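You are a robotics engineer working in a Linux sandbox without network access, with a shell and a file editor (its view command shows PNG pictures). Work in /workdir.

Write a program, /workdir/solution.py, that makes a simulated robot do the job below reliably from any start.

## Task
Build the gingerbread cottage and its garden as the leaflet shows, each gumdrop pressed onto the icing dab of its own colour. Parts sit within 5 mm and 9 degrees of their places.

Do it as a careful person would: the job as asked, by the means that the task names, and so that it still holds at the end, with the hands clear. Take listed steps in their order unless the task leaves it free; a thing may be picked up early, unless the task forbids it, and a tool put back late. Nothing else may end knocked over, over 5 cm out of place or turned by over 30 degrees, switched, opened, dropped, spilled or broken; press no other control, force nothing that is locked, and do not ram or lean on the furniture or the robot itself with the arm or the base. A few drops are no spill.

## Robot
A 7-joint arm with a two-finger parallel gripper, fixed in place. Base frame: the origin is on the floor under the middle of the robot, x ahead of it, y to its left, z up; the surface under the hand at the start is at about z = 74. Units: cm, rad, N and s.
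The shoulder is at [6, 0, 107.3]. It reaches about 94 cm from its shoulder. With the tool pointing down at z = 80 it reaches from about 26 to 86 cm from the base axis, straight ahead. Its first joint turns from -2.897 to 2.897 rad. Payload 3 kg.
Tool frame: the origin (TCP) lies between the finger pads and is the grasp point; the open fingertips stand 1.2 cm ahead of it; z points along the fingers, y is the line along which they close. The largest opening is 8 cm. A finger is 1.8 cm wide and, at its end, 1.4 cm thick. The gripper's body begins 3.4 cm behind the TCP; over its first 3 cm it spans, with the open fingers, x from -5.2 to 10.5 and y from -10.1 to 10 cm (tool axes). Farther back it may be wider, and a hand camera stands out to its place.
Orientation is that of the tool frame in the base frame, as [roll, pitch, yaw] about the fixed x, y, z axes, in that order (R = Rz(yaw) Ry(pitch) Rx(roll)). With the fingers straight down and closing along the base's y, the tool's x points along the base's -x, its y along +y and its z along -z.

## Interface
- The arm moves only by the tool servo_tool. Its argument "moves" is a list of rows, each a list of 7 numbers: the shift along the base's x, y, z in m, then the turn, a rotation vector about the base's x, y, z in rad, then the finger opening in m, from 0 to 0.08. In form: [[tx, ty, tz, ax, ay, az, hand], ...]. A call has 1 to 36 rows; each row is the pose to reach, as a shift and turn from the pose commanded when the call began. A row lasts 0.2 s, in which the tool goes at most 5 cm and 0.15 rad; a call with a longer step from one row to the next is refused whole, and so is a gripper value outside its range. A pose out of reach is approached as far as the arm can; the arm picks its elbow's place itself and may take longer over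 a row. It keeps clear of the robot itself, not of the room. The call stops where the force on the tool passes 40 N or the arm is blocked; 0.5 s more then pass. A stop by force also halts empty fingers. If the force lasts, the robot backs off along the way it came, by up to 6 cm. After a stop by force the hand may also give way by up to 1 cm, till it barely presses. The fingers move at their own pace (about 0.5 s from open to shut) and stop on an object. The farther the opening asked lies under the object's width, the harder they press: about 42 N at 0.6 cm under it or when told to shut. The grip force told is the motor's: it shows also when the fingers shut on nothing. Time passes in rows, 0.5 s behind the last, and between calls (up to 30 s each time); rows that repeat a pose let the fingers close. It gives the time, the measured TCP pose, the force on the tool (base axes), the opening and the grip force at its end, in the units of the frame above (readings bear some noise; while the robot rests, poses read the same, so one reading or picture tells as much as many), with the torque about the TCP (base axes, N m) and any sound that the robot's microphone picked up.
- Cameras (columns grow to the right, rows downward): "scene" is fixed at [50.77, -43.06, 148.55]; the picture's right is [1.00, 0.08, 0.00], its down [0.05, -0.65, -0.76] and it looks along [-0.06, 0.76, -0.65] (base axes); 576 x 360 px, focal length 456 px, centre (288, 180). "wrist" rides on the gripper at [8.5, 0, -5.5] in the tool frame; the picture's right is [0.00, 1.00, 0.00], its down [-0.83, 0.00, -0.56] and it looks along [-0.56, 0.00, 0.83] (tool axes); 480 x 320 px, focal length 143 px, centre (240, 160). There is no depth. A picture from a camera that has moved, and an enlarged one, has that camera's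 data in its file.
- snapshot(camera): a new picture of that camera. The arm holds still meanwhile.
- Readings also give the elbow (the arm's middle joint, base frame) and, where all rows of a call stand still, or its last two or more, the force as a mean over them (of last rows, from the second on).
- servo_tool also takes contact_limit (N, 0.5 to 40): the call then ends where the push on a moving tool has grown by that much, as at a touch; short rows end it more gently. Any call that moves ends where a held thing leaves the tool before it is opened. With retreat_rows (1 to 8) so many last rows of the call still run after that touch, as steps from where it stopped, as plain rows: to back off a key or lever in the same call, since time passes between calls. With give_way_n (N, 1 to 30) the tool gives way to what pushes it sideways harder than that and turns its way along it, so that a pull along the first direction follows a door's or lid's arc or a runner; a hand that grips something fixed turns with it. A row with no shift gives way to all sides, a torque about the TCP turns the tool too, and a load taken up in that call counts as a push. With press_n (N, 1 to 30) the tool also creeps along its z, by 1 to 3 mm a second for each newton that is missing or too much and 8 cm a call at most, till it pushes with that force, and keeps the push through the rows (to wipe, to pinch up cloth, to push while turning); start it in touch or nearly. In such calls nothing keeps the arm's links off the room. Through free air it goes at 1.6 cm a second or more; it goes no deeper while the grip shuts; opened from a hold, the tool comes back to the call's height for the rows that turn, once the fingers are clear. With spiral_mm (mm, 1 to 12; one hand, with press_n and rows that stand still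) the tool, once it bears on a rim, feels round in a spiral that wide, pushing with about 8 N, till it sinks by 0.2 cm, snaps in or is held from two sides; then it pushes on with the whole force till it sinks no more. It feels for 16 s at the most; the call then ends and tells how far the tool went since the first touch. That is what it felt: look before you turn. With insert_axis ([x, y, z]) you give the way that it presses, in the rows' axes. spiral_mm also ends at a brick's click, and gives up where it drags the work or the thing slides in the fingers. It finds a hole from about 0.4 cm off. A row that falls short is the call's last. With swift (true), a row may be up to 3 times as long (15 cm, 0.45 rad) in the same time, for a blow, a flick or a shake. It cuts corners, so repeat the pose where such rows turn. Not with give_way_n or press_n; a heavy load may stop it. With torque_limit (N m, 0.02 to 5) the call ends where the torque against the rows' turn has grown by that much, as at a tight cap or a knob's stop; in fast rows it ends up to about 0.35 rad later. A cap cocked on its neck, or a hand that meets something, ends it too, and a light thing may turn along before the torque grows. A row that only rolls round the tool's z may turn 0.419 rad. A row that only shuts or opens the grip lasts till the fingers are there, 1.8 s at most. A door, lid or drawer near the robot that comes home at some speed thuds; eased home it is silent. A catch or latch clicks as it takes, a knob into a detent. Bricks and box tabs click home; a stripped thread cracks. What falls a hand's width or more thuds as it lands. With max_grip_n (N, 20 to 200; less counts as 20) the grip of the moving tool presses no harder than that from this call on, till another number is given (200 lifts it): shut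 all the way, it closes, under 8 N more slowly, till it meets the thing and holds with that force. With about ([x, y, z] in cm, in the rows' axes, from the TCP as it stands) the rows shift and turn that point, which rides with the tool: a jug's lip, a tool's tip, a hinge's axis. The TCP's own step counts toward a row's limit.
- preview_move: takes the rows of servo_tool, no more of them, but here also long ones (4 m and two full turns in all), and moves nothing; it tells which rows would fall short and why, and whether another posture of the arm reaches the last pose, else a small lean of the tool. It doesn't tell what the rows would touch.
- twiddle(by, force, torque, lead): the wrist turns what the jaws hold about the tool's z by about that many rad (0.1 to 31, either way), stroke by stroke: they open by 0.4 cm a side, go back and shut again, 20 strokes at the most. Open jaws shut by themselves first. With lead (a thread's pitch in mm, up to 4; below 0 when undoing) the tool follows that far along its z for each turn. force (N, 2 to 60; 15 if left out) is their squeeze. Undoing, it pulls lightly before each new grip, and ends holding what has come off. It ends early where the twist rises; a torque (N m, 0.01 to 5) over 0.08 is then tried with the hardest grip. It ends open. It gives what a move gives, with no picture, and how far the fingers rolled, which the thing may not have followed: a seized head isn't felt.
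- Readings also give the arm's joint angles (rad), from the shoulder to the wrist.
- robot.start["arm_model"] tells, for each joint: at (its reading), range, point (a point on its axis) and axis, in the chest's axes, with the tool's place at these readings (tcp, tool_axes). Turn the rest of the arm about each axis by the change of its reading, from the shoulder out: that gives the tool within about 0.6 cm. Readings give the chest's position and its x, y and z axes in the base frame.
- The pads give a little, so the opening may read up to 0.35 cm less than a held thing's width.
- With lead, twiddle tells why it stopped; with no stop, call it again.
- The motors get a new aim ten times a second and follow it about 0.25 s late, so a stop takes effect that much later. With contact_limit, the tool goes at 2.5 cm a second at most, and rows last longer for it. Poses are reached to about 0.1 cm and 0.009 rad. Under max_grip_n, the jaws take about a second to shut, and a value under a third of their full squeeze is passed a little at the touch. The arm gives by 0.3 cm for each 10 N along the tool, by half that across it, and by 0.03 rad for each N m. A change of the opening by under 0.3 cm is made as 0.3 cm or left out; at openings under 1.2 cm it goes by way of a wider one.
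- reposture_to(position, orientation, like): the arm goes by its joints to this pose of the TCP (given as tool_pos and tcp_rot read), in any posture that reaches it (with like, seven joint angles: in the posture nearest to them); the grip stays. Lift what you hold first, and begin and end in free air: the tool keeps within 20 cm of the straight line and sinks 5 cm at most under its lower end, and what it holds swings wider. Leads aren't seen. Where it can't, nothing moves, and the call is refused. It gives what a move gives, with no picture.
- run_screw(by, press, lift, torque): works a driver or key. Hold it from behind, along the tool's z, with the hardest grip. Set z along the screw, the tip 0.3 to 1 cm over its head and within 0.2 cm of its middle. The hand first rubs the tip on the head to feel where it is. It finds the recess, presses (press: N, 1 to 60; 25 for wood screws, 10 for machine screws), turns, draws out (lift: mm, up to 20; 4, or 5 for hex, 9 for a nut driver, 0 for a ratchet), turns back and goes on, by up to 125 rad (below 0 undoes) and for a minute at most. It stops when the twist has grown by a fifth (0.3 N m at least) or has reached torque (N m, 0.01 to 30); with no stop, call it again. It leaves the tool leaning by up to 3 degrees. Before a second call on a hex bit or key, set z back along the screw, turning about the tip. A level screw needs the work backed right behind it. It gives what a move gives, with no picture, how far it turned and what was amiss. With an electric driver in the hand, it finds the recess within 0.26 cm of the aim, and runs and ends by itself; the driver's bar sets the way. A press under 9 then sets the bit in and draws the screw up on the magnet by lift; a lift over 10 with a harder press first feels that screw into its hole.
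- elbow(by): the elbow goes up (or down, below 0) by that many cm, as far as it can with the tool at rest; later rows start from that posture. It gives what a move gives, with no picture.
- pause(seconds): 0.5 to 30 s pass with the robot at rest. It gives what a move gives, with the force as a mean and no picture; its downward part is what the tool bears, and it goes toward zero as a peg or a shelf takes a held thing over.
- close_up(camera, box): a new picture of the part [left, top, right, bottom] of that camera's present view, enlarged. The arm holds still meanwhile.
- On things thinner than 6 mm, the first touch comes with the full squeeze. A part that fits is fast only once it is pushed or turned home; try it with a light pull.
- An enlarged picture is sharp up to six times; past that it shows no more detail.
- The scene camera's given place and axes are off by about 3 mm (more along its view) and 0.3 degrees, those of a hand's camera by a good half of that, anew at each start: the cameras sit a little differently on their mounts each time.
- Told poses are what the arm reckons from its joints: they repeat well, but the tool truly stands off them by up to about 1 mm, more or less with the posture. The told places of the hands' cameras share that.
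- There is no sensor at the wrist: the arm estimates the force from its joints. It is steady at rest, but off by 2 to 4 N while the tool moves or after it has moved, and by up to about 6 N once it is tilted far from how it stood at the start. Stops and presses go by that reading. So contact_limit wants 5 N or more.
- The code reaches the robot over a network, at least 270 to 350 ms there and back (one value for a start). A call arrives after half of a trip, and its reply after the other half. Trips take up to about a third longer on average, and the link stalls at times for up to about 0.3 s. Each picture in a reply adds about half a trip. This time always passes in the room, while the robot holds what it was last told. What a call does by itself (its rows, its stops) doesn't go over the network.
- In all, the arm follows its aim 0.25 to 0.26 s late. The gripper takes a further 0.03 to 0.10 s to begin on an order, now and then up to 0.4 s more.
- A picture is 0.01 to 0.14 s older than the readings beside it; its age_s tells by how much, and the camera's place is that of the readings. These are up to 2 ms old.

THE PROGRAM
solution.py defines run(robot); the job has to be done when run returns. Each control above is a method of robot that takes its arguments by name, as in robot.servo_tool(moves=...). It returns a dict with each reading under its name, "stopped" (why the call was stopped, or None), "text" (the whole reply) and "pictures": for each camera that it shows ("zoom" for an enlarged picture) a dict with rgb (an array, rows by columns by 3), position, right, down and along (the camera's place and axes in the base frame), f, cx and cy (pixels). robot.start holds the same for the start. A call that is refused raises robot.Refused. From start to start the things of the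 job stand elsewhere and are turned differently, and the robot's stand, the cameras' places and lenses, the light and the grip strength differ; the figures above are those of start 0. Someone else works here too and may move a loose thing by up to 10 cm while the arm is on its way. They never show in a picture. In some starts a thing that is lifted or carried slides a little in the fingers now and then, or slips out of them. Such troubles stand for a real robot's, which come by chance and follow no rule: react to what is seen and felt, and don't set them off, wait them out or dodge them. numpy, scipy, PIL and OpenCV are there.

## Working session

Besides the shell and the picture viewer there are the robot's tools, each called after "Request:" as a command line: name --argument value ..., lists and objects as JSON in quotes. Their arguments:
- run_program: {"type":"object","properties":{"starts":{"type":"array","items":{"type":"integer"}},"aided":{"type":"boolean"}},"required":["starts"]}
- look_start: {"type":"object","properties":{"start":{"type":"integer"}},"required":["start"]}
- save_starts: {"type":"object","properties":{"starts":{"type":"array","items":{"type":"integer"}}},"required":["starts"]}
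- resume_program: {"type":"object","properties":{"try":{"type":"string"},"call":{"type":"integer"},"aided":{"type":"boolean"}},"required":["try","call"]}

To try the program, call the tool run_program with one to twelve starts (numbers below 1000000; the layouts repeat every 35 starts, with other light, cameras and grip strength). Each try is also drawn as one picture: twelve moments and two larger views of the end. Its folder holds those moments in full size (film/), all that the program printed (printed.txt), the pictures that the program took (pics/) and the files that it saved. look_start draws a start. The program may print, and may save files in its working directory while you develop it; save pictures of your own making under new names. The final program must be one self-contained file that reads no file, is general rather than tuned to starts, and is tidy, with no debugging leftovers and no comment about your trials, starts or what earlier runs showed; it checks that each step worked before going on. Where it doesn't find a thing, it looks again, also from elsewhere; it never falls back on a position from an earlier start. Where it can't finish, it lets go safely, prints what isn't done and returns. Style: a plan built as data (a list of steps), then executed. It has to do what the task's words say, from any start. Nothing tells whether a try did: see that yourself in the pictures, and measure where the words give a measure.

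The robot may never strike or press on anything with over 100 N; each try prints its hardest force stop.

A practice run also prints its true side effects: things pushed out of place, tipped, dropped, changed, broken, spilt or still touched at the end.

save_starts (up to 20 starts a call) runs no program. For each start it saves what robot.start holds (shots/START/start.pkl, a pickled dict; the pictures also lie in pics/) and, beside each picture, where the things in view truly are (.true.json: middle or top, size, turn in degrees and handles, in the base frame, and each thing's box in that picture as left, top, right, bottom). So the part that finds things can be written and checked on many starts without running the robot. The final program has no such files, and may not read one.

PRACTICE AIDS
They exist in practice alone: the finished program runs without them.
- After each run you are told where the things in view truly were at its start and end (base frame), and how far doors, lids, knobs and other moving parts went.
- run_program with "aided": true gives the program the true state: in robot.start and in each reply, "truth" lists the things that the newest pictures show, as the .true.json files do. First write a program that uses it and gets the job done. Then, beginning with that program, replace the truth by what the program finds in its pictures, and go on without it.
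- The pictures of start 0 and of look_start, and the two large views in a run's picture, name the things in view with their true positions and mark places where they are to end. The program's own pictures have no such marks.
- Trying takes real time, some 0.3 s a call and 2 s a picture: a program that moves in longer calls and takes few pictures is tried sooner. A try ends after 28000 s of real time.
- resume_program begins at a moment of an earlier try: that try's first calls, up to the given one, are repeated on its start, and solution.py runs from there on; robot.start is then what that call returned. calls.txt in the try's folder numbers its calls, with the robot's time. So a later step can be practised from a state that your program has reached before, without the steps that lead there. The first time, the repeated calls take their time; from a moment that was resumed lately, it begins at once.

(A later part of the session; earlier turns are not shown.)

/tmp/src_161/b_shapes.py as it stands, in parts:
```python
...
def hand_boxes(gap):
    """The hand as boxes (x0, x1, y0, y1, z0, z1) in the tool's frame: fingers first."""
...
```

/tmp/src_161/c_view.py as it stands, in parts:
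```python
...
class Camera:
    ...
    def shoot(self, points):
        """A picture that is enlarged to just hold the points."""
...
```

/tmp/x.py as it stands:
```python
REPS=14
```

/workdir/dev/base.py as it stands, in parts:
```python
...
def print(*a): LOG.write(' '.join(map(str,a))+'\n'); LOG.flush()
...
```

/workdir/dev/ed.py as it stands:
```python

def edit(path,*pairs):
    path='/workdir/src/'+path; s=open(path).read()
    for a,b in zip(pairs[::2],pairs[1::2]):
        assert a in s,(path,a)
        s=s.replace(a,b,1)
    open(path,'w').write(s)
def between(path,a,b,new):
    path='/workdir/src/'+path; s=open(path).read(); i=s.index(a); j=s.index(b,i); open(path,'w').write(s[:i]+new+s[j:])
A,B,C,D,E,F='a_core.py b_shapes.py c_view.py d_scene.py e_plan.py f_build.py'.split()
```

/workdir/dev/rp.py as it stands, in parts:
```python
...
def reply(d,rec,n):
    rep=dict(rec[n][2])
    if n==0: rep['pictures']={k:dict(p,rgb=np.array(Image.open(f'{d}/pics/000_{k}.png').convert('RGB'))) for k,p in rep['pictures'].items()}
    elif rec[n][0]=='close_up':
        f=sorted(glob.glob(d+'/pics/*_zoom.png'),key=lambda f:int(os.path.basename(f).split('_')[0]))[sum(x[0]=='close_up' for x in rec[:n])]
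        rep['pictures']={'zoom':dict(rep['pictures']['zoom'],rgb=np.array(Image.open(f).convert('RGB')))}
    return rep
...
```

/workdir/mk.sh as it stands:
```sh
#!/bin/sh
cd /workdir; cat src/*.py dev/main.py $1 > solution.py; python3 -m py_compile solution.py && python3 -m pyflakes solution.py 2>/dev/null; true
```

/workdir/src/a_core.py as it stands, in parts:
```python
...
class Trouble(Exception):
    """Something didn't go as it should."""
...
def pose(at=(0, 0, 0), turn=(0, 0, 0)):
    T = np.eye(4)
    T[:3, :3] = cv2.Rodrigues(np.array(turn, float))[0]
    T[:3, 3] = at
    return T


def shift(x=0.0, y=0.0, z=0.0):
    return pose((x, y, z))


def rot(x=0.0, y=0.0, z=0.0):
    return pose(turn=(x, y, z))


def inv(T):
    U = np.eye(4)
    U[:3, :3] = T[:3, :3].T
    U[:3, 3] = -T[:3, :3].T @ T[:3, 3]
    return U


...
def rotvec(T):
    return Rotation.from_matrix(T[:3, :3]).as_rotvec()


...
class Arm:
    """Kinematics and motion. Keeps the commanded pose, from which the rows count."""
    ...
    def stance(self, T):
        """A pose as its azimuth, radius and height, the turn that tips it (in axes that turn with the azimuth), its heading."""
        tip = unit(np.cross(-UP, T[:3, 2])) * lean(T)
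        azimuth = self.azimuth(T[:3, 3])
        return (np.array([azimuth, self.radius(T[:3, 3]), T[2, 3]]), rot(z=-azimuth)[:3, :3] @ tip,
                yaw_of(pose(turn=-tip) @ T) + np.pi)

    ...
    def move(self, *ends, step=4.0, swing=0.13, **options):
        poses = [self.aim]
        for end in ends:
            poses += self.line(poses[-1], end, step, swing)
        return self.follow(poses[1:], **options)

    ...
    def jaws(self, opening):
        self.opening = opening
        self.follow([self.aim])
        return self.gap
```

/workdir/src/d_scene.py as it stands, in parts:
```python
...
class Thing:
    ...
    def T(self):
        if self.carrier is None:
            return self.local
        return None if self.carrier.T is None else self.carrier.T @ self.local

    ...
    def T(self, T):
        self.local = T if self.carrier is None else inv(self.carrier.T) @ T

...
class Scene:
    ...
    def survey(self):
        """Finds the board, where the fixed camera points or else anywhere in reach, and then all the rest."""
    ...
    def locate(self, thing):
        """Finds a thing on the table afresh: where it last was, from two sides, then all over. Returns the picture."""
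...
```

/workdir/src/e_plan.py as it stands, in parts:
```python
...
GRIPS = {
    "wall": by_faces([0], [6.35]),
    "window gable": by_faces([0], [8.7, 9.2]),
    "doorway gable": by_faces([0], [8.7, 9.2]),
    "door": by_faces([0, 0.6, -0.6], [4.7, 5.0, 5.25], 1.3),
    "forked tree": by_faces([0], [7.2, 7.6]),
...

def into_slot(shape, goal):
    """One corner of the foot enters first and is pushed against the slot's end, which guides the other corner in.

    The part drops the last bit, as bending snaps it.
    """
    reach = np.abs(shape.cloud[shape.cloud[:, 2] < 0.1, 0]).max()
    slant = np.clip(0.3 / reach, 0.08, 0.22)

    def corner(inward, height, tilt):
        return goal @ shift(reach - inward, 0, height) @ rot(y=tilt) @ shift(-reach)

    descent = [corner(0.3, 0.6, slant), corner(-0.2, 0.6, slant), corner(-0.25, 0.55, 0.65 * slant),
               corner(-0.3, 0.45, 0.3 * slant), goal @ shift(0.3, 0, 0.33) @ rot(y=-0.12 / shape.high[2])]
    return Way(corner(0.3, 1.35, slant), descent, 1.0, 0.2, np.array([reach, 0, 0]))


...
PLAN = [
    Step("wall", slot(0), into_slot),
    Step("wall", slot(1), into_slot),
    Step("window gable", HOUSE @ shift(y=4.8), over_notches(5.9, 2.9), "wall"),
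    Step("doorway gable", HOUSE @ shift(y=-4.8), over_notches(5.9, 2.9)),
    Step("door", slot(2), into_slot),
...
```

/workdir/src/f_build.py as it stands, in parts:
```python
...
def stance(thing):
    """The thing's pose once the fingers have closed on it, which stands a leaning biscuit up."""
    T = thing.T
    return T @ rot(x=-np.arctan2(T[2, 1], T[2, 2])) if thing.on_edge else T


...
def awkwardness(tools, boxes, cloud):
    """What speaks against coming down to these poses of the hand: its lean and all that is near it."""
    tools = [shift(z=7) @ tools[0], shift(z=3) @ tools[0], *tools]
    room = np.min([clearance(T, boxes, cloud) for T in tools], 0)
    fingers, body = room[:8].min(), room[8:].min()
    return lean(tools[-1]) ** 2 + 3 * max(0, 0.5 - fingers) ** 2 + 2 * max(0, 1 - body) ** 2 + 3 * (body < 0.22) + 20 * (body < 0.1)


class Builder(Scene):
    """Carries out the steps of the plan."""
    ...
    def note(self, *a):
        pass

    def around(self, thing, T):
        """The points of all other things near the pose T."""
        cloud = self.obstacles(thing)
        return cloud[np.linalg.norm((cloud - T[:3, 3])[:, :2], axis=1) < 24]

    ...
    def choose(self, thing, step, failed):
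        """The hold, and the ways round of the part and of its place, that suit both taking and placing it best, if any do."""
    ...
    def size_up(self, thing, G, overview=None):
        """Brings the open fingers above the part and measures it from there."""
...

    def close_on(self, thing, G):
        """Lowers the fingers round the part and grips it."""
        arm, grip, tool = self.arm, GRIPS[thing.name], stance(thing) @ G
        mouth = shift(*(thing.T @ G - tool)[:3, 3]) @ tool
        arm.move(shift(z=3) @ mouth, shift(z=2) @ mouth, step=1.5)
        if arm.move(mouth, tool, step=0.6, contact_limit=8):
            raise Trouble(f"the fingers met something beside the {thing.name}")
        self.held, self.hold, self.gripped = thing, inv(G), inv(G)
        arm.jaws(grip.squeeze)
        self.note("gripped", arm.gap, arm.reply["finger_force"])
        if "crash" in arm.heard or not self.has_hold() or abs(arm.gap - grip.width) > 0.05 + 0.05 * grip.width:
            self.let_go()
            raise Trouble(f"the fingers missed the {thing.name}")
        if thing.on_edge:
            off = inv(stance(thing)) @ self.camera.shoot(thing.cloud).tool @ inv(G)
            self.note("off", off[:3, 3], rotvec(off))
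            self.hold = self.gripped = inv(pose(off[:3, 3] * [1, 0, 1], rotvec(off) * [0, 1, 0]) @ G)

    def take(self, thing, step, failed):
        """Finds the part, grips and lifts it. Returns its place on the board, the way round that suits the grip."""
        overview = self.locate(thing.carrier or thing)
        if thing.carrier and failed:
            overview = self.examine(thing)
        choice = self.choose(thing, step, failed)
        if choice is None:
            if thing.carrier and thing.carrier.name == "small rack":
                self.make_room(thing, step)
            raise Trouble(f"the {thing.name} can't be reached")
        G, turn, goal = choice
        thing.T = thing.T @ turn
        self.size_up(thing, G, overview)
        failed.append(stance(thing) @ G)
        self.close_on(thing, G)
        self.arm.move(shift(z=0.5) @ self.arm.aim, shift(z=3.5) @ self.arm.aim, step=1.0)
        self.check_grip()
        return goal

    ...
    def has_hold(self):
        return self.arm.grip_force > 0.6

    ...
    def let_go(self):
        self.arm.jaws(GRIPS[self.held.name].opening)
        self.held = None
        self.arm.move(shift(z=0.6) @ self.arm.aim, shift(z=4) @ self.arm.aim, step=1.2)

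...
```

Request:
run_program --starts '[192,201,182,165]' --aided true

```text
start 192: the program ran to its end; ended at 214 s after 126 calls; force stops 0; side effects: gb wall0 broken; gb gable0 broken; gb fence0 broken; gb wall1 broken; gb gable1 broken; gb fence1 broken; picture: runs/184_start192/film.png
truly, at the start (base frame, cm): iced cake board middle [48.1, 44.4, 75.1], turned -43.0 degrees; gingerbread side wall middle [33.3, 65.2, 78.2], turned 21.0 degrees; doorway gable middle [30.6, 72.2, 79.7], turned 21.0 degrees; gingerbread roof panel middle [22.6, 52.9, 75.0], turned 57.0 degrees; gingerbread fence middle [66.3, 35.5, 76.9], turned 45.0 degrees; gingerbread side wall middle [34.7, 61.6, 78.2], turned 21.0 degrees; window gable middle [32.0, 68.7, 79.7], turned 21.0 degrees; gingerbread roof panel middle [9.2, 71.0, 75.0], turned -91.0 degrees; gingerbread fence middle [68.9, 33.0, 76.9], turned 45.0 degrees; forked tree half middle [76.5, 25.3, 78.8], turned 45.0 degrees; pointed tree half middle [74.0, 27.9, 79.1], turned 45.0 degrees; red gingerbread door middle [71.4, 30.4, 77.3], turned 45.0 degrees; wafer roll middle [75.9, 9.5, 74.7], turned -79.0 degrees; red gumdrop middle [43.4, 24.7, 75.0], turned -80.0 degrees; yellow gumdrop middle [68.8, 47.1, 75.0], turned -6.0 degrees; green gumdrop middle [56.7, 9.2, 75.0], turned -125.0 degrees
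truly, at the end (base frame, cm): iced cake board middle [48.1, 44.4, 75.1], turned -43.0 degrees; gingerbread side wall middle [360.9, -1661.6, -5996.6], turned 21.0 degrees; doorway gable middle [30.6, 72.2, 79.7], turned 21.0 degrees; gingerbread roof panel middle [22.6, 52.9, 75.0], turned 57.0 degrees; gingerbread fence middle [66.3, 35.5, 76.9], turned 45.0 degrees; gingerbread side wall middle [78.2, -1944.5, -5996.6], turned 21.0 degrees; window gable middle [7.5, -2015.3, -5995.1], turned 21.0 degrees; gingerbread roof panel middle [9.2, 71.0, 75.0], turned -91.0 degrees; gingerbread fence middle [68.9, 32.9, 76.9], turned 45.0 degrees; forked tree half middle [76.5, 25.4, 78.8], turned 46.0 degrees; pointed tree half middle [74.0, 27.9, 79.1], turned 46.0 degrees; red gingerbread door middle [71.4, 30.4, 77.3], turned 46.0 degrees; wafer roll middle [75.9, 9.5, 74.7], turned -79.0 degrees; red gumdrop middle [43.4, 24.7, 75.0], turned -80.0 degrees; yellow gumdrop middle [68.8, 47.1, 75.0], turned -6.0 degrees; purple gumdrop middle [73.6, 38.4, 75.0], turned -65.0 degrees
 | wall X1 | wall X2 | windo X2 | doorw X1 | door X2 | forke X1 | point X2 | fence X2 | fence X1

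start 201: the program ran to its end; ended at 237 s after 130 calls; force stops 0; side effects: gb wall0 broken; gb fence0 broken; gb wall1 broken; gb gable1 broken; gb fence1 broken; gb tree0 broken; picture: runs/184_start201/film.png
truly, at the start (base frame, cm): iced cake board middle [46.8, 31.6, 75.1], turned 46.0 degrees; gingerbread side wall middle [33.9, 53.1, 78.2], turned 54.0 degrees; doorway gable middle [27.7, 57.5, 79.7], turned 54.0 degrees; gingerbread roof panel middle [20.4, 40.4, 75.0], turned 82.0 degrees; gingerbread fence middle [64.0, 24.8, 76.9], turned 46.0 degrees; gingerbread side wall middle [37.0, 50.9, 78.2], turned 54.0 degrees; window gable middle [30.8, 55.3, 79.7], turned 54.0 degrees; gingerbread roof panel middle [19.3, 66.7, 75.0], turned 9.0 degrees; gingerbread fence middle [66.6, 22.3, 76.9], turned 46.0 degrees; forked tree half middle [74.4, 14.8, 78.8], turned 46.0 degrees; pointed tree half middle [71.8, 17.3, 79.1], turned 46.0 degrees; red gingerbread door middle [69.2, 19.8, 77.3], turned 46.0 degrees; wafer roll middle [52.7, 2.3, 74.7], turned 110.0 degrees; red gumdrop middle [63.8, 12.9, 75.5], turned 71.0 degrees; yellow gumdrop middle [59.7, 15.9, 75.5], turned 91.0 degrees; green gumdrop middle [78.9, 9.2, 75.0], turned 172.0 degrees
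truly, at the end (base frame, cm): iced cake board middle [46.8, 31.6, 75.1], turned 46.0 degrees; gingerbread side wall middle [361.0, -1675.8, -5996.6], turned 55.0 degrees; doorway gable middle [27.3, 57.8, 79.7], turned 54.0 degrees; gingerbread roof panel middle [20.4, 40.4, 75.0], turned 82.0 degrees; gingerbread fence middle [64.0, 24.8, 76.9], turned 46.0 degrees; gingerbread side wall middle [78.2, -1958.7, -5996.6], turned 54.0 degrees; window gable middle [7.5, -2029.4, -5995.1], turned 54.0 degrees; gingerbread roof panel middle [19.3, 66.7, 75.0], turned 9.0 degrees; gingerbread fence middle [66.7, 22.2, 76.9], turned 46.0 degrees; forked tree half middle [74.4, 14.8, 78.8], turned 46.0 degrees; pointed tree half middle [71.8, 17.3, 79.1], turned 47.0 degrees; red gingerbread door middle [69.2, 19.8, 77.3], turned 46.0 degrees; wafer roll middle [52.7, 2.3, 74.7], turned 110.0 degrees; red gumdrop middle [63.8, 12.9, 75.5], turned 71.0 degrees; yellow gumdrop middle [59.7, 15.9, 75.5], turned 91.0 degrees; green gumdrop middle [78.9, 9.2, 75.0], turned 172.0 degrees
 | wall X2 | wall X2 | windo X1 | doorw ? | door X2 | forke X2 | point X2 | fence X2 | fence X2

start 182: the program ran to its end; ended at 410 s after 301 calls; force stops 0; side effects: gb tree1 broken; gb door broken; picture: runs/184_start182/film.png
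truly, at the start (base frame, cm): iced cake board middle [42.8, 43.3, 75.1], turned -51.0 degrees; gingerbread side wall middle [24.8, 60.1, 78.2], turned 39.0 degrees; doorway gable middle [20.1, 66.0, 79.7], turned 39.0 degrees; gingerbread roof panel middle [-1.6, 68.9, 75.0], turned -123.0 degrees; gingerbread fence middle [67.7, 30.5, 76.9], turned 41.0 degrees; gingerbread side wall middle [27.2, 57.1, 78.2], turned 39.0 degrees; window gable middle [22.4, 63.0, 79.7], turned 39.0 degrees; gingerbread roof panel middle [13.4, 79.7, 75.0], turned -24.0 degrees; gingerbread fence middle [70.1, 27.8, 76.9], turned 41.0 degrees; forked tree half middle [77.2, 19.6, 78.8], turned 41.0 degrees; pointed tree half middle [74.8, 22.4, 79.1], turned 41.0 degrees; red gingerbread door middle [72.5, 25.1, 77.3], turned 41.0 degrees; wafer roll middle [77.1, 8.7, 74.7], turned 158.0 degrees; red gumdrop middle [69.1, 3.1, 75.0], turned -178.0 degrees; yellow gumdrop middle [37.1, 25.6, 75.0], turned -160.0 degrees; green gumdrop middle [56.9, 13.6, 75.5], turned -89.0 degrees
truly, at the end (base frame, cm): iced cake board middle [42.8, 43.3, 75.1], turned -51.0 degrees; gingerbread side wall middle [24.8, 60.0, 78.2], turned 38.0 degrees; doorway gable middle [20.1, 66.0, 79.7], turned 39.0 degrees; gingerbread roof panel middle [-1.6, 68.9, 75.0], turned -123.0 degrees; gingerbread fence middle [67.7, 30.5, 76.9], turned 41.0 degrees; gingerbread side wall middle [27.2, 57.1, 78.2], turned 39.0 degrees; window gable middle [22.5, 63.0, 79.7], turned 38.0 degrees; gingerbread roof panel middle [13.4, 79.7, 75.0], turned -24.0 degrees; gingerbread fence middle [70.1, 27.8, 76.9], turned 41.0 degrees; forked tree half middle [77.2, 19.7, 78.8], turned 41.0 degrees; pointed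 tree half middle [-278.9, -2301.7, -5995.7], turned 41.0 degrees; red gingerbread door middle [-349.6, -2372.4, -5997.5], turned 41.0 degrees; wafer roll middle [77.1, 8.7, 74.7], turned 158.0 degrees; yellow gumdrop middle [37.1, 25.6, 75.0], turned -160.0 degrees; purple gumdrop middle [39.5, 18.3, 75.0], turned 7.0 degrees; narrow slotted block middle [72.5, 25.1, 75.0], turned -49.0 degrees
 | wall 8.4 | wall 8.5 | windo 8.8 | doorw 8.6 | door X2 | forke 9.0 | point X2 | fence 9.0 | fence 9.2

start 165: the program ran to its end; ended at 416 s after 297 calls; force stops 0; side effects: gb tree1 broken; gb door broken; picture: runs/184_start165/film.png
truly, at the start (base frame, cm): iced cake board middle [46.6, 54.2, 75.1], turned -39.0 degrees; gingerbread side wall middle [28.7, 70.6, 78.2], turned 47.0 degrees; doorway gable middle [23.2, 75.9, 79.7], turned 47.0 degrees; gingerbread roof panel middle [15.0, 58.2, 75.0], turned 57.0 degrees; gingerbread fence middle [63.2, 41.2, 76.9], turned 58.0 degrees; gingerbread side wall middle [31.5, 68.0, 78.2], turned 47.0 degrees; window gable middle [26.0, 73.3, 79.7], turned 47.0 degrees; gingerbread roof panel middle [7.0, 73.7, 75.0], turned -53.0 degrees; gingerbread fence middle [66.3, 39.3, 76.9], turned 58.0 degrees; forked tree half middle [75.5, 33.6, 78.8], turned 58.0 degrees; pointed tree half middle [72.4, 35.5, 79.1], turned 58.0 degrees; red gingerbread door middle [69.4, 37.4, 77.3], turned 58.0 degrees; wafer roll middle [63.5, 9.3, 74.7], turned -89.0 degrees; red gumdrop middle [37.4, 34.5, 75.0], turned -15.0 degrees; yellow gumdrop middle [29.6, 37.8, 75.0], turned -78.0 degrees; green gumdrop middle [55.6, 35.0, 75.5], turned 47.0 degrees
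truly, at the end (base frame, cm): iced cake board middle [46.6, 54.2, 75.1], turned -39.0 degrees; gingerbread side wall middle [28.7, 70.7, 78.2], turned 46.0 degrees; doorway gable middle [23.2, 75.8, 79.7], turned 46.0 degrees; gingerbread roof panel middle [15.0, 58.2, 75.0], turned 57.0 degrees; gingerbread fence middle [63.2, 41.2, 76.9], turned 58.0 degrees; gingerbread side wall middle [31.5, 68.0, 78.2], turned 46.0 degrees; window gable middle [26.0, 73.3, 79.7], turned 46.0 degrees; gingerbread roof panel middle [7.0, 73.7, 75.0], turned -53.0 degrees; gingerbread fence middle [66.3, 39.3, 76.9], turned 58.0 degrees; forked tree half middle [75.5, 33.6, 78.8], turned 58.0 degrees; pointed tree half middle [-279.3, -2294.6, -5995.7], turned 58.0 degrees; red gingerbread door middle [-350.0, -2365.3, -5997.5], turned 58.0 degrees; wafer roll middle [63.5, 9.3, 74.7], turned -89.0 degrees; red gumdrop middle [37.4, 34.5, 75.0], turned -15.0 degrees; yellow gumdrop middle [29.6, 37.8, 75.0], turned -78.0 degrees; green gumdrop middle [55.6, 35.0, 75.5], turned 47.0 degrees
 | wall 4.8 | wall 4.9 | windo 5.6 | doorw 4.6 | door X2 | forke 5.3 | point X2 | fence 5.7 | fence 5.1
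```

```bash
cd /workdir && cat > dev/x_weak.py <<'E'

def _run(robot):
    b=Builder(robot); arm=b.arm; b.survey(); seen=[]; used=[]; line=''
    for step in PLAN:
        thing=next(t for t in b.things if t.name==step.part and t not in used); used.append(thing)
        if not thing.on_edge: continue
        line+=' | '+thing.name[:5]; arm.heard=''; tag='?'
        try:
            b.locate(thing.carrier)
            choice=b.choose(thing,step,[])
            if choice is None: continue
            G,turn,_=choice; thing.T=thing.T@turn
            b.size_up(thing,G); arm.jaws(OPEN); T=stance(thing); tool=T@G
            arm.move(shift(z=3)@tool,shift(z=2)@tool,step=1.5); arm.move(tool,step=.6,contact_limit=8)
            sign=1; at=shift(G[0,3])
            for y,w in SEQ:
                for k in range(REPS):
                    tag=f'y{y}w{w}#{k+1}'; T=T@at@shift(y=sign*y)@rot(z=sign*w)@inv(at); sign=-sign
                    arm.move(T@G,T@G); arm.jaws(.49)
                    if 'crash' in arm.heard: raise Trouble('x')
                    f=arm.grip_force; arm.jaws(OPEN)
            line+=f' ok{f}'
        except Trouble as e:
            line+=f" X {tag}" if 'crash' in arm.heard else ' ?'
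        b.held=None; arm.jaws(1.5); arm.move(shift(z=4)@arm.aim,step=1.2)
    print(line)
E
echo 'REPS=3;OPEN=1.5;SEQ=[(y,0) for y in (.3,.24,.18,.12,.06,0)]' > /tmp/x.py; ./mk.sh "dev/x_weak.py /tmp/x.py"
```

```text
(no output)
```

Request:
run_program --starts '[192,201]' --aided true

```text
start 192: the program ran to its end; ended at 527 s after 301 calls; force stops 0; side effects: gb fence0 broken; gb wall1 broken; gb fence1 broken; gb tree0 broken; gb tree1 broken; gb door broken; picture: runs/185_start192/film.png
truly, at the start (base frame, cm): iced cake board middle [48.1, 44.4, 75.1], turned -43.0 degrees; gingerbread side wall middle [33.3, 65.2, 78.2], turned 21.0 degrees; doorway gable middle [30.6, 72.2, 79.7], turned 21.0 degrees; gingerbread roof panel middle [22.6, 52.9, 75.0], turned 57.0 degrees; gingerbread fence middle [66.3, 35.5, 76.9], turned 45.0 degrees; gingerbread side wall middle [34.7, 61.6, 78.2], turned 21.0 degrees; window gable middle [32.0, 68.7, 79.7], turned 21.0 degrees; gingerbread roof panel middle [9.2, 71.0, 75.0], turned -91.0 degrees; gingerbread fence middle [68.9, 33.0, 76.9], turned 45.0 degrees; forked tree half middle [76.5, 25.3, 78.8], turned 45.0 degrees; pointed tree half middle [74.0, 27.9, 79.1], turned 45.0 degrees; red gingerbread door middle [71.4, 30.4, 77.3], turned 45.0 degrees; wafer roll middle [75.9, 9.5, 74.7], turned -79.0 degrees; red gumdrop middle [43.4, 24.7, 75.0], turned -80.0 degrees; yellow gumdrop middle [68.8, 47.1, 75.0], turned -6.0 degrees; green gumdrop middle [56.7, 9.2, 75.0], turned -125.0 degrees
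truly, at the end (base frame, cm): iced cake board middle [48.1, 44.4, 75.1], turned -43.0 degrees; gingerbread side wall middle [33.4, 65.0, 78.2], turned 22.0 degrees; doorway gable middle [30.6, 72.1, 79.7], turned 22.0 degrees; gingerbread roof panel middle [22.6, 52.9, 75.0], turned 57.0 degrees; gingerbread fence middle [66.5, 35.0, 76.9], turned 46.0 degrees; gingerbread side wall middle [78.2, -1944.6, -5996.6], turned 22.0 degrees; window gable middle [32.0, 68.5, 79.7], turned 22.0 degrees; gingerbread roof panel middle [9.2, 71.0, 75.0], turned -91.0 degrees; gingerbread fence middle [69.1, 32.5, 76.9], turned 46.0 degrees; forked tree half middle [-204.7, -2227.4, -5996.0], turned 45.0 degrees; pointed tree half middle [74.2, 27.4, 79.1], turned 46.0 degrees; red gingerbread door middle [-346.0, -2368.9, -5997.5], turned 45.0 degrees; wafer roll middle [75.9, 9.5, 74.7], turned -79.0 degrees; red gumdrop middle [43.4, 24.7, 75.0], turned -80.0 degrees; yellow gumdrop middle [68.8, 47.1, 75.0], turned -6.0 degrees; purple gumdrop middle [73.6, 38.4, 75.0], turned -65.0 degrees
 | wall X y0.3w0#3 | wall ? | windo ? | doorw ? | door X y0.3w0#2 | forke X y0.12w0#3 | point X y0.3w0#3 | fence X y0.06w0#2 | fence X y0.06w0#1

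start 201: the program ran to its end; ended at 525 s after 297 calls; force stops 0; side effects: gb fence0 broken; gb wall1 broken; gb fence1 broken; gb tree0 broken; gb tree1 broken; gb door broken; picture: runs/185_start201/film.png
truly, at the start (base frame, cm): iced cake board middle [46.8, 31.6, 75.1], turned 46.0 degrees; gingerbread side wall middle [33.9, 53.1, 78.2], turned 54.0 degrees; doorway gable middle [27.7, 57.5, 79.7], turned 54.0 degrees; gingerbread roof panel middle [20.4, 40.4, 75.0], turned 82.0 degrees; gingerbread fence middle [64.0, 24.8, 76.9], turned 46.0 degrees; gingerbread side wall middle [37.0, 50.9, 78.2], turned 54.0 degrees; window gable middle [30.8, 55.3, 79.7], turned 54.0 degrees; gingerbread roof panel middle [19.3, 66.7, 75.0], turned 9.0 degrees; gingerbread fence middle [66.6, 22.3, 76.9], turned 46.0 degrees; forked tree half middle [74.4, 14.8, 78.8], turned 46.0 degrees; pointed tree half middle [71.8, 17.3, 79.1], turned 46.0 degrees; red gingerbread door middle [69.2, 19.8, 77.3], turned 46.0 degrees; wafer roll middle [52.7, 2.3, 74.7], turned 110.0 degrees; red gumdrop middle [63.8, 12.9, 75.5], turned 71.0 degrees; yellow gumdrop middle [59.7, 15.9, 75.5], turned 91.0 degrees; green gumdrop middle [78.9, 9.2, 75.0], turned 172.0 degrees
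truly, at the end (base frame, cm): iced cake board middle [46.8, 31.6, 75.1], turned 46.0 degrees; gingerbread side wall middle [33.7, 53.2, 78.2], turned 55.0 degrees; doorway gable middle [27.1, 57.9, 79.7], turned 55.0 degrees; gingerbread roof panel middle [20.4, 40.4, 75.0], turned 82.0 degrees; gingerbread fence middle [64.1, 24.2, 76.9], turned 47.0 degrees; gingerbread side wall middle [78.1, -1958.7, -5996.6], turned 55.0 degrees; window gable middle [30.6, 55.4, 79.7], turned 55.0 degrees; gingerbread roof panel middle [19.3, 66.7, 75.0], turned 9.0 degrees; gingerbread fence middle [67.0, 22.0, 76.9], turned 47.0 degrees; forked tree half middle [-204.6, -2241.6, -5996.0], turned 47.0 degrees; pointed tree half middle [72.0, 17.0, 79.1], turned 47.0 degrees; red gingerbread door middle [-346.0, -2383.0, -5997.5], turned 46.0 degrees; wafer roll middle [52.7, 2.3, 74.7], turned 110.0 degrees; red gumdrop middle [63.8, 12.9, 75.5], turned 71.0 degrees; yellow gumdrop middle [59.7, 15.9, 75.5], turned 91.0 degrees; green gumdrop middle [79.4, 9.2, 75.0], turned 172.0 degrees
 | wall X y0.18w0#3 | wall ? | windo ? | doorw ? | door X y0.3w0#2 | forke X y0.18w0#1 | point X y0.3w0#3 | fence X y0.06w0#3 | fence X y0.06w0#1
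```

```bash
cd /workdir && echo 'REPS=3;OPEN=1.5;SEQ=[(0,w) for w in (.12,.09,.06,.04,.02,0)]' > /tmp/x.py; ./mk.sh "dev/x_weak.py /tmp/x.py"
```

```text
(no output)
```

Request:
run_program --starts '[192,201]' --aided true

```text
start 192: the program ran to its end; ended at 547 s after 363 calls; force stops 0; side effects: gb wall0 broken; gb fence0 broken; gb wall1 broken; gb gable1 broken; gb fence1 broken; gb tree0 broken; picture: runs/186_start192/film.png
truly, at the start (base frame, cm): iced cake board middle [48.1, 44.4, 75.1], turned -43.0 degrees; gingerbread side wall middle [33.3, 65.2, 78.2], turned 21.0 degrees; doorway gable middle [30.6, 72.2, 79.7], turned 21.0 degrees; gingerbread roof panel middle [22.6, 52.9, 75.0], turned 57.0 degrees; gingerbread fence middle [66.3, 35.5, 76.9], turned 45.0 degrees; gingerbread side wall middle [34.7, 61.6, 78.2], turned 21.0 degrees; window gable middle [32.0, 68.7, 79.7], turned 21.0 degrees; gingerbread roof panel middle [9.2, 71.0, 75.0], turned -91.0 degrees; gingerbread fence middle [68.9, 33.0, 76.9], turned 45.0 degrees; forked tree half middle [76.5, 25.3, 78.8], turned 45.0 degrees; pointed tree half middle [74.0, 27.9, 79.1], turned 45.0 degrees; red gingerbread door middle [71.4, 30.4, 77.3], turned 45.0 degrees; wafer roll middle [75.9, 9.5, 74.7], turned -79.0 degrees; red gumdrop middle [43.4, 24.7, 75.0], turned -80.0 degrees; yellow gumdrop middle [68.8, 47.1, 75.0], turned -6.0 degrees; green gumdrop middle [56.7, 9.2, 75.0], turned -125.0 degrees
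truly, at the end (base frame, cm): iced cake board middle [48.1, 44.4, 75.1], turned -43.0 degrees; gingerbread side wall middle [361.0, -1661.6, -5996.6], turned 29.0 degrees; doorway gable middle [29.1, 72.2, 79.7], turned 31.0 degrees; gingerbread roof panel middle [22.6, 52.9, 75.0], turned 57.0 degrees; gingerbread fence middle [65.6, 35.0, 76.9], turned 58.0 degrees; gingerbread side wall middle [78.2, -1944.5, -5996.6], turned 26.0 degrees; window gable middle [7.5, -2015.3, -5995.1], turned 31.0 degrees; gingerbread roof panel middle [9.2, 71.0, 75.0], turned -91.0 degrees; gingerbread fence middle [68.5, 32.8, 76.9], turned 58.0 degrees; forked tree half middle [73.2, 20.5, 76.8], turned -114.0 degrees; pointed tree half middle [75.1, 29.7, 79.1], turned 57.0 degrees; red gingerbread door middle [71.8, 31.3, 77.3], turned 58.0 degrees; wafer roll middle [75.9, 9.5, 74.7], turned -79.0 degrees; yellow gumdrop middle [68.8, 47.1, 75.0], turned -6.0 degrees; green gumdrop middle [56.7, 9.2, 75.0], turned -125.0 degrees; purple gumdrop middle [73.6, 38.4, 75.0], turned -65.0 degrees
 | wall X y0w0#1 | wall X y0w0#1 | windo X y0w0.09#1 | doorw ? | door X y0w0.12#2 | forke X y0w0.02#1 | point X y0w0.12#2 | fence X y0w0#1 | fence X y0w0#1

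start 201: the program ran to its end; ended at 517 s after 317 calls; force stops 0; side effects: gb wall0 broken; gb fence0 broken; gb wall1 broken; gb fence1 broken; gb tree0 broken; gb tree1 broken; picture: runs/186_start201/film.png
truly, at the start (base frame, cm): iced cake board middle [46.8, 31.6, 75.1], turned 46.0 degrees; gingerbread side wall middle [33.9, 53.1, 78.2], turned 54.0 degrees; doorway gable middle [27.7, 57.5, 79.7], turned 54.0 degrees; gingerbread roof panel middle [20.4, 40.4, 75.0], turned 82.0 degrees; gingerbread fence middle [64.0, 24.8, 76.9], turned 46.0 degrees; gingerbread side wall middle [37.0, 50.9, 78.2], turned 54.0 degrees; window gable middle [30.8, 55.3, 79.7], turned 54.0 degrees; gingerbread roof panel middle [19.3, 66.7, 75.0], turned 9.0 degrees; gingerbread fence middle [66.6, 22.3, 76.9], turned 46.0 degrees; forked tree half middle [74.4, 14.8, 78.8], turned 46.0 degrees; pointed tree half middle [71.8, 17.3, 79.1], turned 46.0 degrees; red gingerbread door middle [69.2, 19.8, 77.3], turned 46.0 degrees; wafer roll middle [52.7, 2.3, 74.7], turned 110.0 degrees; red gumdrop middle [63.8, 12.9, 75.5], turned 71.0 degrees; yellow gumdrop middle [59.7, 15.9, 75.5], turned 91.0 degrees; green gumdrop middle [78.9, 9.2, 75.0], turned 172.0 degrees
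truly, at the end (base frame, cm): iced cake board middle [46.8, 31.6, 75.1], turned 46.0 degrees; gingerbread side wall middle [361.0, -1675.8, -5996.6], turned 62.0 degrees; doorway gable middle [27.2, 56.7, 79.7], turned 62.0 degrees; gingerbread roof panel middle [20.4, 40.4, 75.0], turned 82.0 degrees; gingerbread fence middle [63.0, 23.8, 76.9], turned 65.0 degrees; gingerbread side wall middle [78.2, -1958.7, -5996.6], turned 58.0 degrees; window gable middle [30.2, 55.3, 79.7], turned 62.0 degrees; gingerbread roof panel middle [19.3, 66.7, 75.0], turned 9.0 degrees; gingerbread fence middle [66.1, 21.9, 76.9], turned 65.0 degrees; forked tree half middle [75.5, 16.5, 78.8], turned 65.0 degrees; pointed tree half middle [72.1, 17.7, 79.1], turned 64.0 degrees; red gingerbread door middle [-346.0, -2383.0, -5997.5], turned 47.0 degrees; wafer roll middle [52.7, 2.3, 74.7], turned 110.0 degrees; red gumdrop middle [63.8, 12.9, 75.5], turned 71.0 degrees; yellow gumdrop middle [59.7, 15.9, 75.5], turned 91.0 degrees; green gumdrop middle [78.9, 9.2, 75.0], turned 172.0 degrees
 | wall X y0w0#1 | wall X y0w0#1 | windo ? | doorw ? | door X y0w0.12#2 | forke X y0w0.09#1 | point X y0w0.12#2 | fence X y0w0.04#3 | fence X y0w0.04#2
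```

```bash
cd /workdir && echo 'REPS=4;OPEN=2.4;SEQ=[(0,0)]' > /tmp/x.py; ./mk.sh "dev/x_weak.py /tmp/x.py"
```

```text
(no output)
```

Request:
run_program --starts '[192]' --aided true

```text
start 192: the program ran to its end; ended at 314 s after 174 calls; force stops 0; side effects: gb wall0 broken; gb wall1 broken; gb fence1 broken; gb tree0 broken; gb door broken; picture: runs/187_start192/film.png
truly, at the start (base frame, cm): iced cake board middle [48.1, 44.4, 75.1], turned -43.0 degrees; gingerbread side wall middle [33.3, 65.2, 78.2], turned 21.0 degrees; doorway gable middle [30.6, 72.2, 79.7], turned 21.0 degrees; gingerbread roof panel middle [22.6, 52.9, 75.0], turned 57.0 degrees; gingerbread fence middle [66.3, 35.5, 76.9], turned 45.0 degrees; gingerbread side wall middle [34.7, 61.6, 78.2], turned 21.0 degrees; window gable middle [32.0, 68.7, 79.7], turned 21.0 degrees; gingerbread roof panel middle [9.2, 71.0, 75.0], turned -91.0 degrees; gingerbread fence middle [68.9, 33.0, 76.9], turned 45.0 degrees; forked tree half middle [76.5, 25.3, 78.8], turned 45.0 degrees; pointed tree half middle [74.0, 27.9, 79.1], turned 45.0 degrees; red gingerbread door middle [71.4, 30.4, 77.3], turned 45.0 degrees; wafer roll middle [75.9, 9.5, 74.7], turned -79.0 degrees; red gumdrop middle [43.4, 24.7, 75.0], turned -80.0 degrees; yellow gumdrop middle [68.8, 47.1, 75.0], turned -6.0 degrees; green gumdrop middle [56.7, 9.2, 75.0], turned -125.0 degrees
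truly, at the end (base frame, cm): iced cake board middle [48.1, 44.4, 75.1], turned -43.0 degrees; gingerbread side wall middle [360.9, -1661.6, -5996.6], turned 21.0 degrees; doorway gable middle [30.5, 72.7, 79.7], turned 21.0 degrees; gingerbread roof panel middle [22.6, 52.9, 75.0], turned 57.0 degrees; gingerbread fence middle [66.6, 35.6, 76.9], turned 45.0 degrees; gingerbread side wall middle [78.2, -1944.5, -5996.6], turned 21.0 degrees; window gable middle [32.1, 68.7, 79.7], turned 21.0 degrees; gingerbread roof panel middle [9.2, 71.0, 75.0], turned -91.0 degrees; gingerbread fence middle [69.2, 33.0, 76.9], turned 45.0 degrees; forked tree half middle [76.9, 25.5, 78.8], turned 45.0 degrees; pointed tree half middle [74.3, 27.9, 79.1], turned 45.0 degrees; red gingerbread door middle [-346.0, -2368.9, -5997.5], turned 45.0 degrees; wafer roll middle [75.9, 9.5, 74.7], turned -79.0 degrees; red gumdrop middle [43.4, 24.7, 75.0], turned -80.0 degrees; yellow gumdrop middle [68.8, 47.1, 75.0], turned -6.0 degrees; purple gumdrop middle [73.6, 38.4, 75.0], turned -65.0 degrees
 | wall X y0w0#3 | wall X y0w0#1 | windo ? | doorw ok8.6 | door X y0w0#2 | forke X y0w0#4 | point ? | fence X y0w0#4 | fence ok8.4
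```

```bash
cd /workdir && cat > /tmp/x.py <<'E'
REPS=4;OPEN=1.5;SEQ=[(0,0)]
_jaws=Arm.jaws
def _j(self,o):
    if o: return _jaws(self,o)
    for t in range(40):
        _jaws(self,1.5); g=_jaws(self,.49)
        if .495<g<.545: return
        _jaws(self,6)
Arm.jaws=_j
E
./mk.sh "dev/x_weak.py /tmp/x.py"
```

```text
(no output)
```

Request:
run_program --starts '[192,201]' --aided true

```text
start 192: the program ran to its end; ended at 616 s after 410 calls; force stops 0; side effects: gb wall0 broken; gb gable0 broken; gb fence0 broken; gb wall1 broken; gb gable1 broken; gb fence1 broken; picture: runs/188_start192/film.png
truly, at the start (base frame, cm): iced cake board middle [48.1, 44.4, 75.1], turned -43.0 degrees; gingerbread side wall middle [33.3, 65.2, 78.2], turned 21.0 degrees; doorway gable middle [30.6, 72.2, 79.7], turned 21.0 degrees; gingerbread roof panel middle [22.6, 52.9, 75.0], turned 57.0 degrees; gingerbread fence middle [66.3, 35.5, 76.9], turned 45.0 degrees; gingerbread side wall middle [34.7, 61.6, 78.2], turned 21.0 degrees; window gable middle [32.0, 68.7, 79.7], turned 21.0 degrees; gingerbread roof panel middle [9.2, 71.0, 75.0], turned -91.0 degrees; gingerbread fence middle [68.9, 33.0, 76.9], turned 45.0 degrees; forked tree half middle [76.5, 25.3, 78.8], turned 45.0 degrees; pointed tree half middle [74.0, 27.9, 79.1], turned 45.0 degrees; red gingerbread door middle [71.4, 30.4, 77.3], turned 45.0 degrees; wafer roll middle [75.9, 9.5, 74.7], turned -79.0 degrees; red gumdrop middle [43.4, 24.7, 75.0], turned -80.0 degrees; yellow gumdrop middle [68.8, 47.1, 75.0], turned -6.0 degrees; green gumdrop middle [56.7, 9.2, 75.0], turned -125.0 degrees
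truly, at the end (base frame, cm): iced cake board middle [48.1, 44.4, 75.1], turned -43.0 degrees; gingerbread side wall middle [360.9, -1661.6, -5996.6], turned 22.0 degrees; doorway gable middle [30.6, 72.3, 79.7], turned 22.0 degrees; gingerbread roof panel middle [22.6, 52.9, 75.0], turned 57.0 degrees; gingerbread fence middle [66.3, 35.6, 76.9], turned 45.0 degrees; gingerbread side wall middle [78.2, -1944.5, -5996.6], turned 21.0 degrees; window gable middle [7.5, -2015.3, -5995.1], turned 21.0 degrees; gingerbread roof panel middle [9.2, 71.0, 75.0], turned -91.0 degrees; gingerbread fence middle [68.8, 32.9, 76.9], turned 45.0 degrees; forked tree half middle [76.4, 25.4, 78.8], turned 46.0 degrees; pointed tree half middle [73.9, 28.0, 79.1], turned 46.0 degrees; red gingerbread door middle [71.4, 30.5, 77.3], turned 45.0 degrees; wafer roll middle [75.9, 9.5, 74.7], turned -79.0 degrees; yellow gumdrop middle [68.8, 47.1, 75.0], turned -6.0 degrees; green gumdrop middle [56.7, 9.2, 75.0], turned -125.0 degrees; purple gumdrop middle [73.6, 38.4, 75.0], turned -65.0 degrees
 | wall X y0w0#2 | wall X y0w0#2 | windo X y0w0#2 | doorw X y0w0#3 | door X y0w0#2 | forke X y0w0#2 | point X y0w0#3 | fence X y0w0#2 | fence X y0w0#2

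start 201: the program ran to its end; ended at 442 s after 264 calls; force stops 0; side effects: gb wall0 broken; gb gable0 broken; gb fence0 broken; gb wall1 broken; gb gable1 broken; gb fence1 broken; picture: runs/188_start201/film.png
truly, at the start (base frame, cm): iced cake board middle [46.8, 31.6, 75.1], turned 46.0 degrees; gingerbread side wall middle [33.9, 53.1, 78.2], turned 54.0 degrees; doorway gable middle [27.7, 57.5, 79.7], turned 54.0 degrees; gingerbread roof panel middle [20.4, 40.4, 75.0], turned 82.0 degrees; gingerbread fence middle [64.0, 24.8, 76.9], turned 46.0 degrees; gingerbread side wall middle [37.0, 50.9, 78.2], turned 54.0 degrees; window gable middle [30.8, 55.3, 79.7], turned 54.0 degrees; gingerbread roof panel middle [19.3, 66.7, 75.0], turned 9.0 degrees; gingerbread fence middle [66.6, 22.3, 76.9], turned 46.0 degrees; forked tree half middle [74.4, 14.8, 78.8], turned 46.0 degrees; pointed tree half middle [71.8, 17.3, 79.1], turned 46.0 degrees; red gingerbread door middle [69.2, 19.8, 77.3], turned 46.0 degrees; wafer roll middle [52.7, 2.3, 74.7], turned 110.0 degrees; red gumdrop middle [63.8, 12.9, 75.5], turned 71.0 degrees; yellow gumdrop middle [59.7, 15.9, 75.5], turned 91.0 degrees; green gumdrop middle [78.9, 9.2, 75.0], turned 172.0 degrees
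truly, at the end (base frame, cm): iced cake board middle [46.8, 31.6, 75.1], turned 46.0 degrees; gingerbread side wall middle [360.9, -1675.8, -5996.6], turned 54.0 degrees; doorway gable middle [27.6, 57.6, 79.7], turned 54.0 degrees; gingerbread roof panel middle [20.4, 40.4, 75.0], turned 82.0 degrees; gingerbread fence middle [64.0, 24.8, 76.9], turned 46.0 degrees; gingerbread side wall middle [78.2, -1958.7, -5996.6], turned 54.0 degrees; window gable middle [7.5, -2029.4, -5995.1], turned 54.0 degrees; gingerbread roof panel middle [19.3, 66.7, 75.0], turned 9.0 degrees; gingerbread fence middle [66.6, 22.3, 76.9], turned 46.0 degrees; forked tree half middle [74.4, 14.8, 78.8], turned 47.0 degrees; pointed tree half middle [71.8, 17.3, 79.1], turned 46.0 degrees; red gingerbread door middle [69.2, 19.8, 77.3], turned 46.0 degrees; wafer roll middle [52.7, 2.3, 74.7], turned 110.0 degrees; red gumdrop middle [63.8, 12.9, 75.5], turned 71.0 degrees; yellow gumdrop middle [59.7, 15.9, 75.5], turned 91.0 degrees; green gumdrop middle [78.9, 9.2, 75.0], turned 172.0 degrees
 | wall X y0w0#2 | wall X y0w0#3 | windo X y0w0#2 | doorw X y0w0#1 | door X y0w0#2 | forke X y0w0#2 | point X y0w0#2 | fence X y0w0#2 | fence X y0w0#2
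```

```bash
cd /workdir && cp -r src /tmp/src_188 && python3 - <<'E'
import sys; sys.path.insert(0,'dev')
from ed import *
between(F,'    def close_on(self','    def take(self','''    def askew(self, thing, G):
        """Turns about the upright through the pads: the one in which the jaws close, and the one back that frees the biscuit.

        Jaws that meet a loose biscuit flat on can crack it. If they close a little askew, its slot brakes them.
        """
        if not thing.on_edge:
            return shift(), shift()
        axis, play = shift(*(stance(thing) @ G)[:3, 3]), 0.07 / half_foot(thing.shape)
        boxes, cloud = hand_boxes(GRIPS[thing.name].opening), self.around(thing, thing.T)
        options = [[axis @ rot(z=side * angle) @ inv(axis) for angle in (0.03 + 1.5 * play, -0.7 * play)] for side in (1, -1)]
        return min(options, key=lambda turns: awkwardness([turns[0] @ stance(thing) @ G], boxes, cloud))

    def close_on(self, thing, G):
        """Lowers the fingers round the part and grips it."""
        arm, grip, tool = self.arm, GRIPS[thing.name], stance(thing) @ G
        turn, back = self.askew(thing, G)
        mouth = turn @ shift(*(thing.T @ G - tool)[:3, 3]) @ tool
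        arm.move(shift(z=3) @ mouth, shift(z=2) @ mouth, step=1.5)
        if arm.move(mouth, turn @ tool, step=0.6, contact_limit=8):
            raise Trouble(f"the fingers met something beside the {thing.name}")
        self.held, self.hold, self.gripped = thing, inv(G), inv(G)
        arm.jaws(grip.squeeze)
        self.note("wedged", arm.gap, arm.reply["finger_force"])
        if thing.on_edge:
            arm.move(back @ tool, back @ tool, tool, swing=0.025)
        self.note("gripped", arm.gap, arm.reply["finger_force"])
        if "crash" in arm.heard or not self.has_hold() or abs(arm.gap - grip.width) > 0.05 + 0.05 * grip.width:
            self.let_go()
            raise Trouble(f"the fingers missed the {thing.name}")
        if thing.on_edge:
            off = inv(stance(thing)) @ self.camera.shoot(thing.cloud).tool @ inv(G)
            self.note("off", off[:3, 3], rotvec(off))
            self.hold = self.gripped = inv(pose(off[:3, 3] * [1, 0, 1], rotvec(off) * [0, 1, 0]) @ G)

''')
edit(E,'''def into_slot(shape, goal):''','''def half_foot(shape):
    return np.abs(shape.cloud[shape.cloud[:, 2] < 0.1, 0]).max()


def into_slot(shape, goal):''','''    reach = np.abs(shape.cloud[shape.cloud[:, 2] < 0.1, 0]).max()
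''','''    reach = half_foot(shape)
''')
edit(F,'''    """The thing's pose once the fingers have closed on it, which stands a leaning biscuit up."""
    T = thing.T
    return T @ rot(x=-np.arctan2(T[2, 1], T[2, 2])) if thing.on_edge else T
''','''    """The thing's pose once the fingers have closed on it, which stands a leaning biscuit up about its foot.

    A lean that is too slight to last is an error of sight, and then the top is what has been seen well.
    """
    T = thing.T
    tilt = np.arctan2(T[2, 1], T[2, 2])
    pivot = shift(z=0.7 * thing.shape.high[2] * (abs(tilt) < 0.03))
    return T @ pivot @ rot(x=-tilt) @ inv(pivot) if thing.on_edge else T
''')
E
cat > dev/x_all.py <<'E'

def _run(robot):
    b=Builder(robot); arm=b.arm; b.survey(); seen=[]; used=[]; line=''
    for step in PLAN[:13]:
        thing=next(t for t in b.things if t.name==step.part and t not in used); used.append(thing)
        line+=' | '+thing.name[:5]; arm.heard=''; n=0
        try:
            ov=b.locate(thing.carrier or thing)
            choice=b.choose(thing,step,[])
            if choice is None: continue
            G,turn,_=choice; thing.T=thing.T@turn
            for n in range(REPS if thing.on_edge else 1):
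                b.size_up(thing,G,ov); b.close_on(thing,G)
                for n in range(1,1 if thing.on_edge else 6):
                    arm.jaws(GRIPS[thing.name].opening); arm.jaws(GRIPS[thing.name].squeeze)
                    if 'crash' in arm.heard: raise Trouble('x')
                f=arm.grip_force; b.let_go()
            line+=f' ok{f}'
        except Trouble as e:
            line+=f" X{n+1}" if 'crash' in arm.heard else f' ?{n+1} {str(e)[-14:]}'; b.held=None; arm.jaws(GRIPS[thing.name].opening); arm.move(shift(z=4)@arm.aim,step=1.2)
    print(line)
E
echo 'REPS=4' > /tmp/x.py; ./mk.sh "dev/x_all.py /tmp/x.py"
```

```text
(no output)
```

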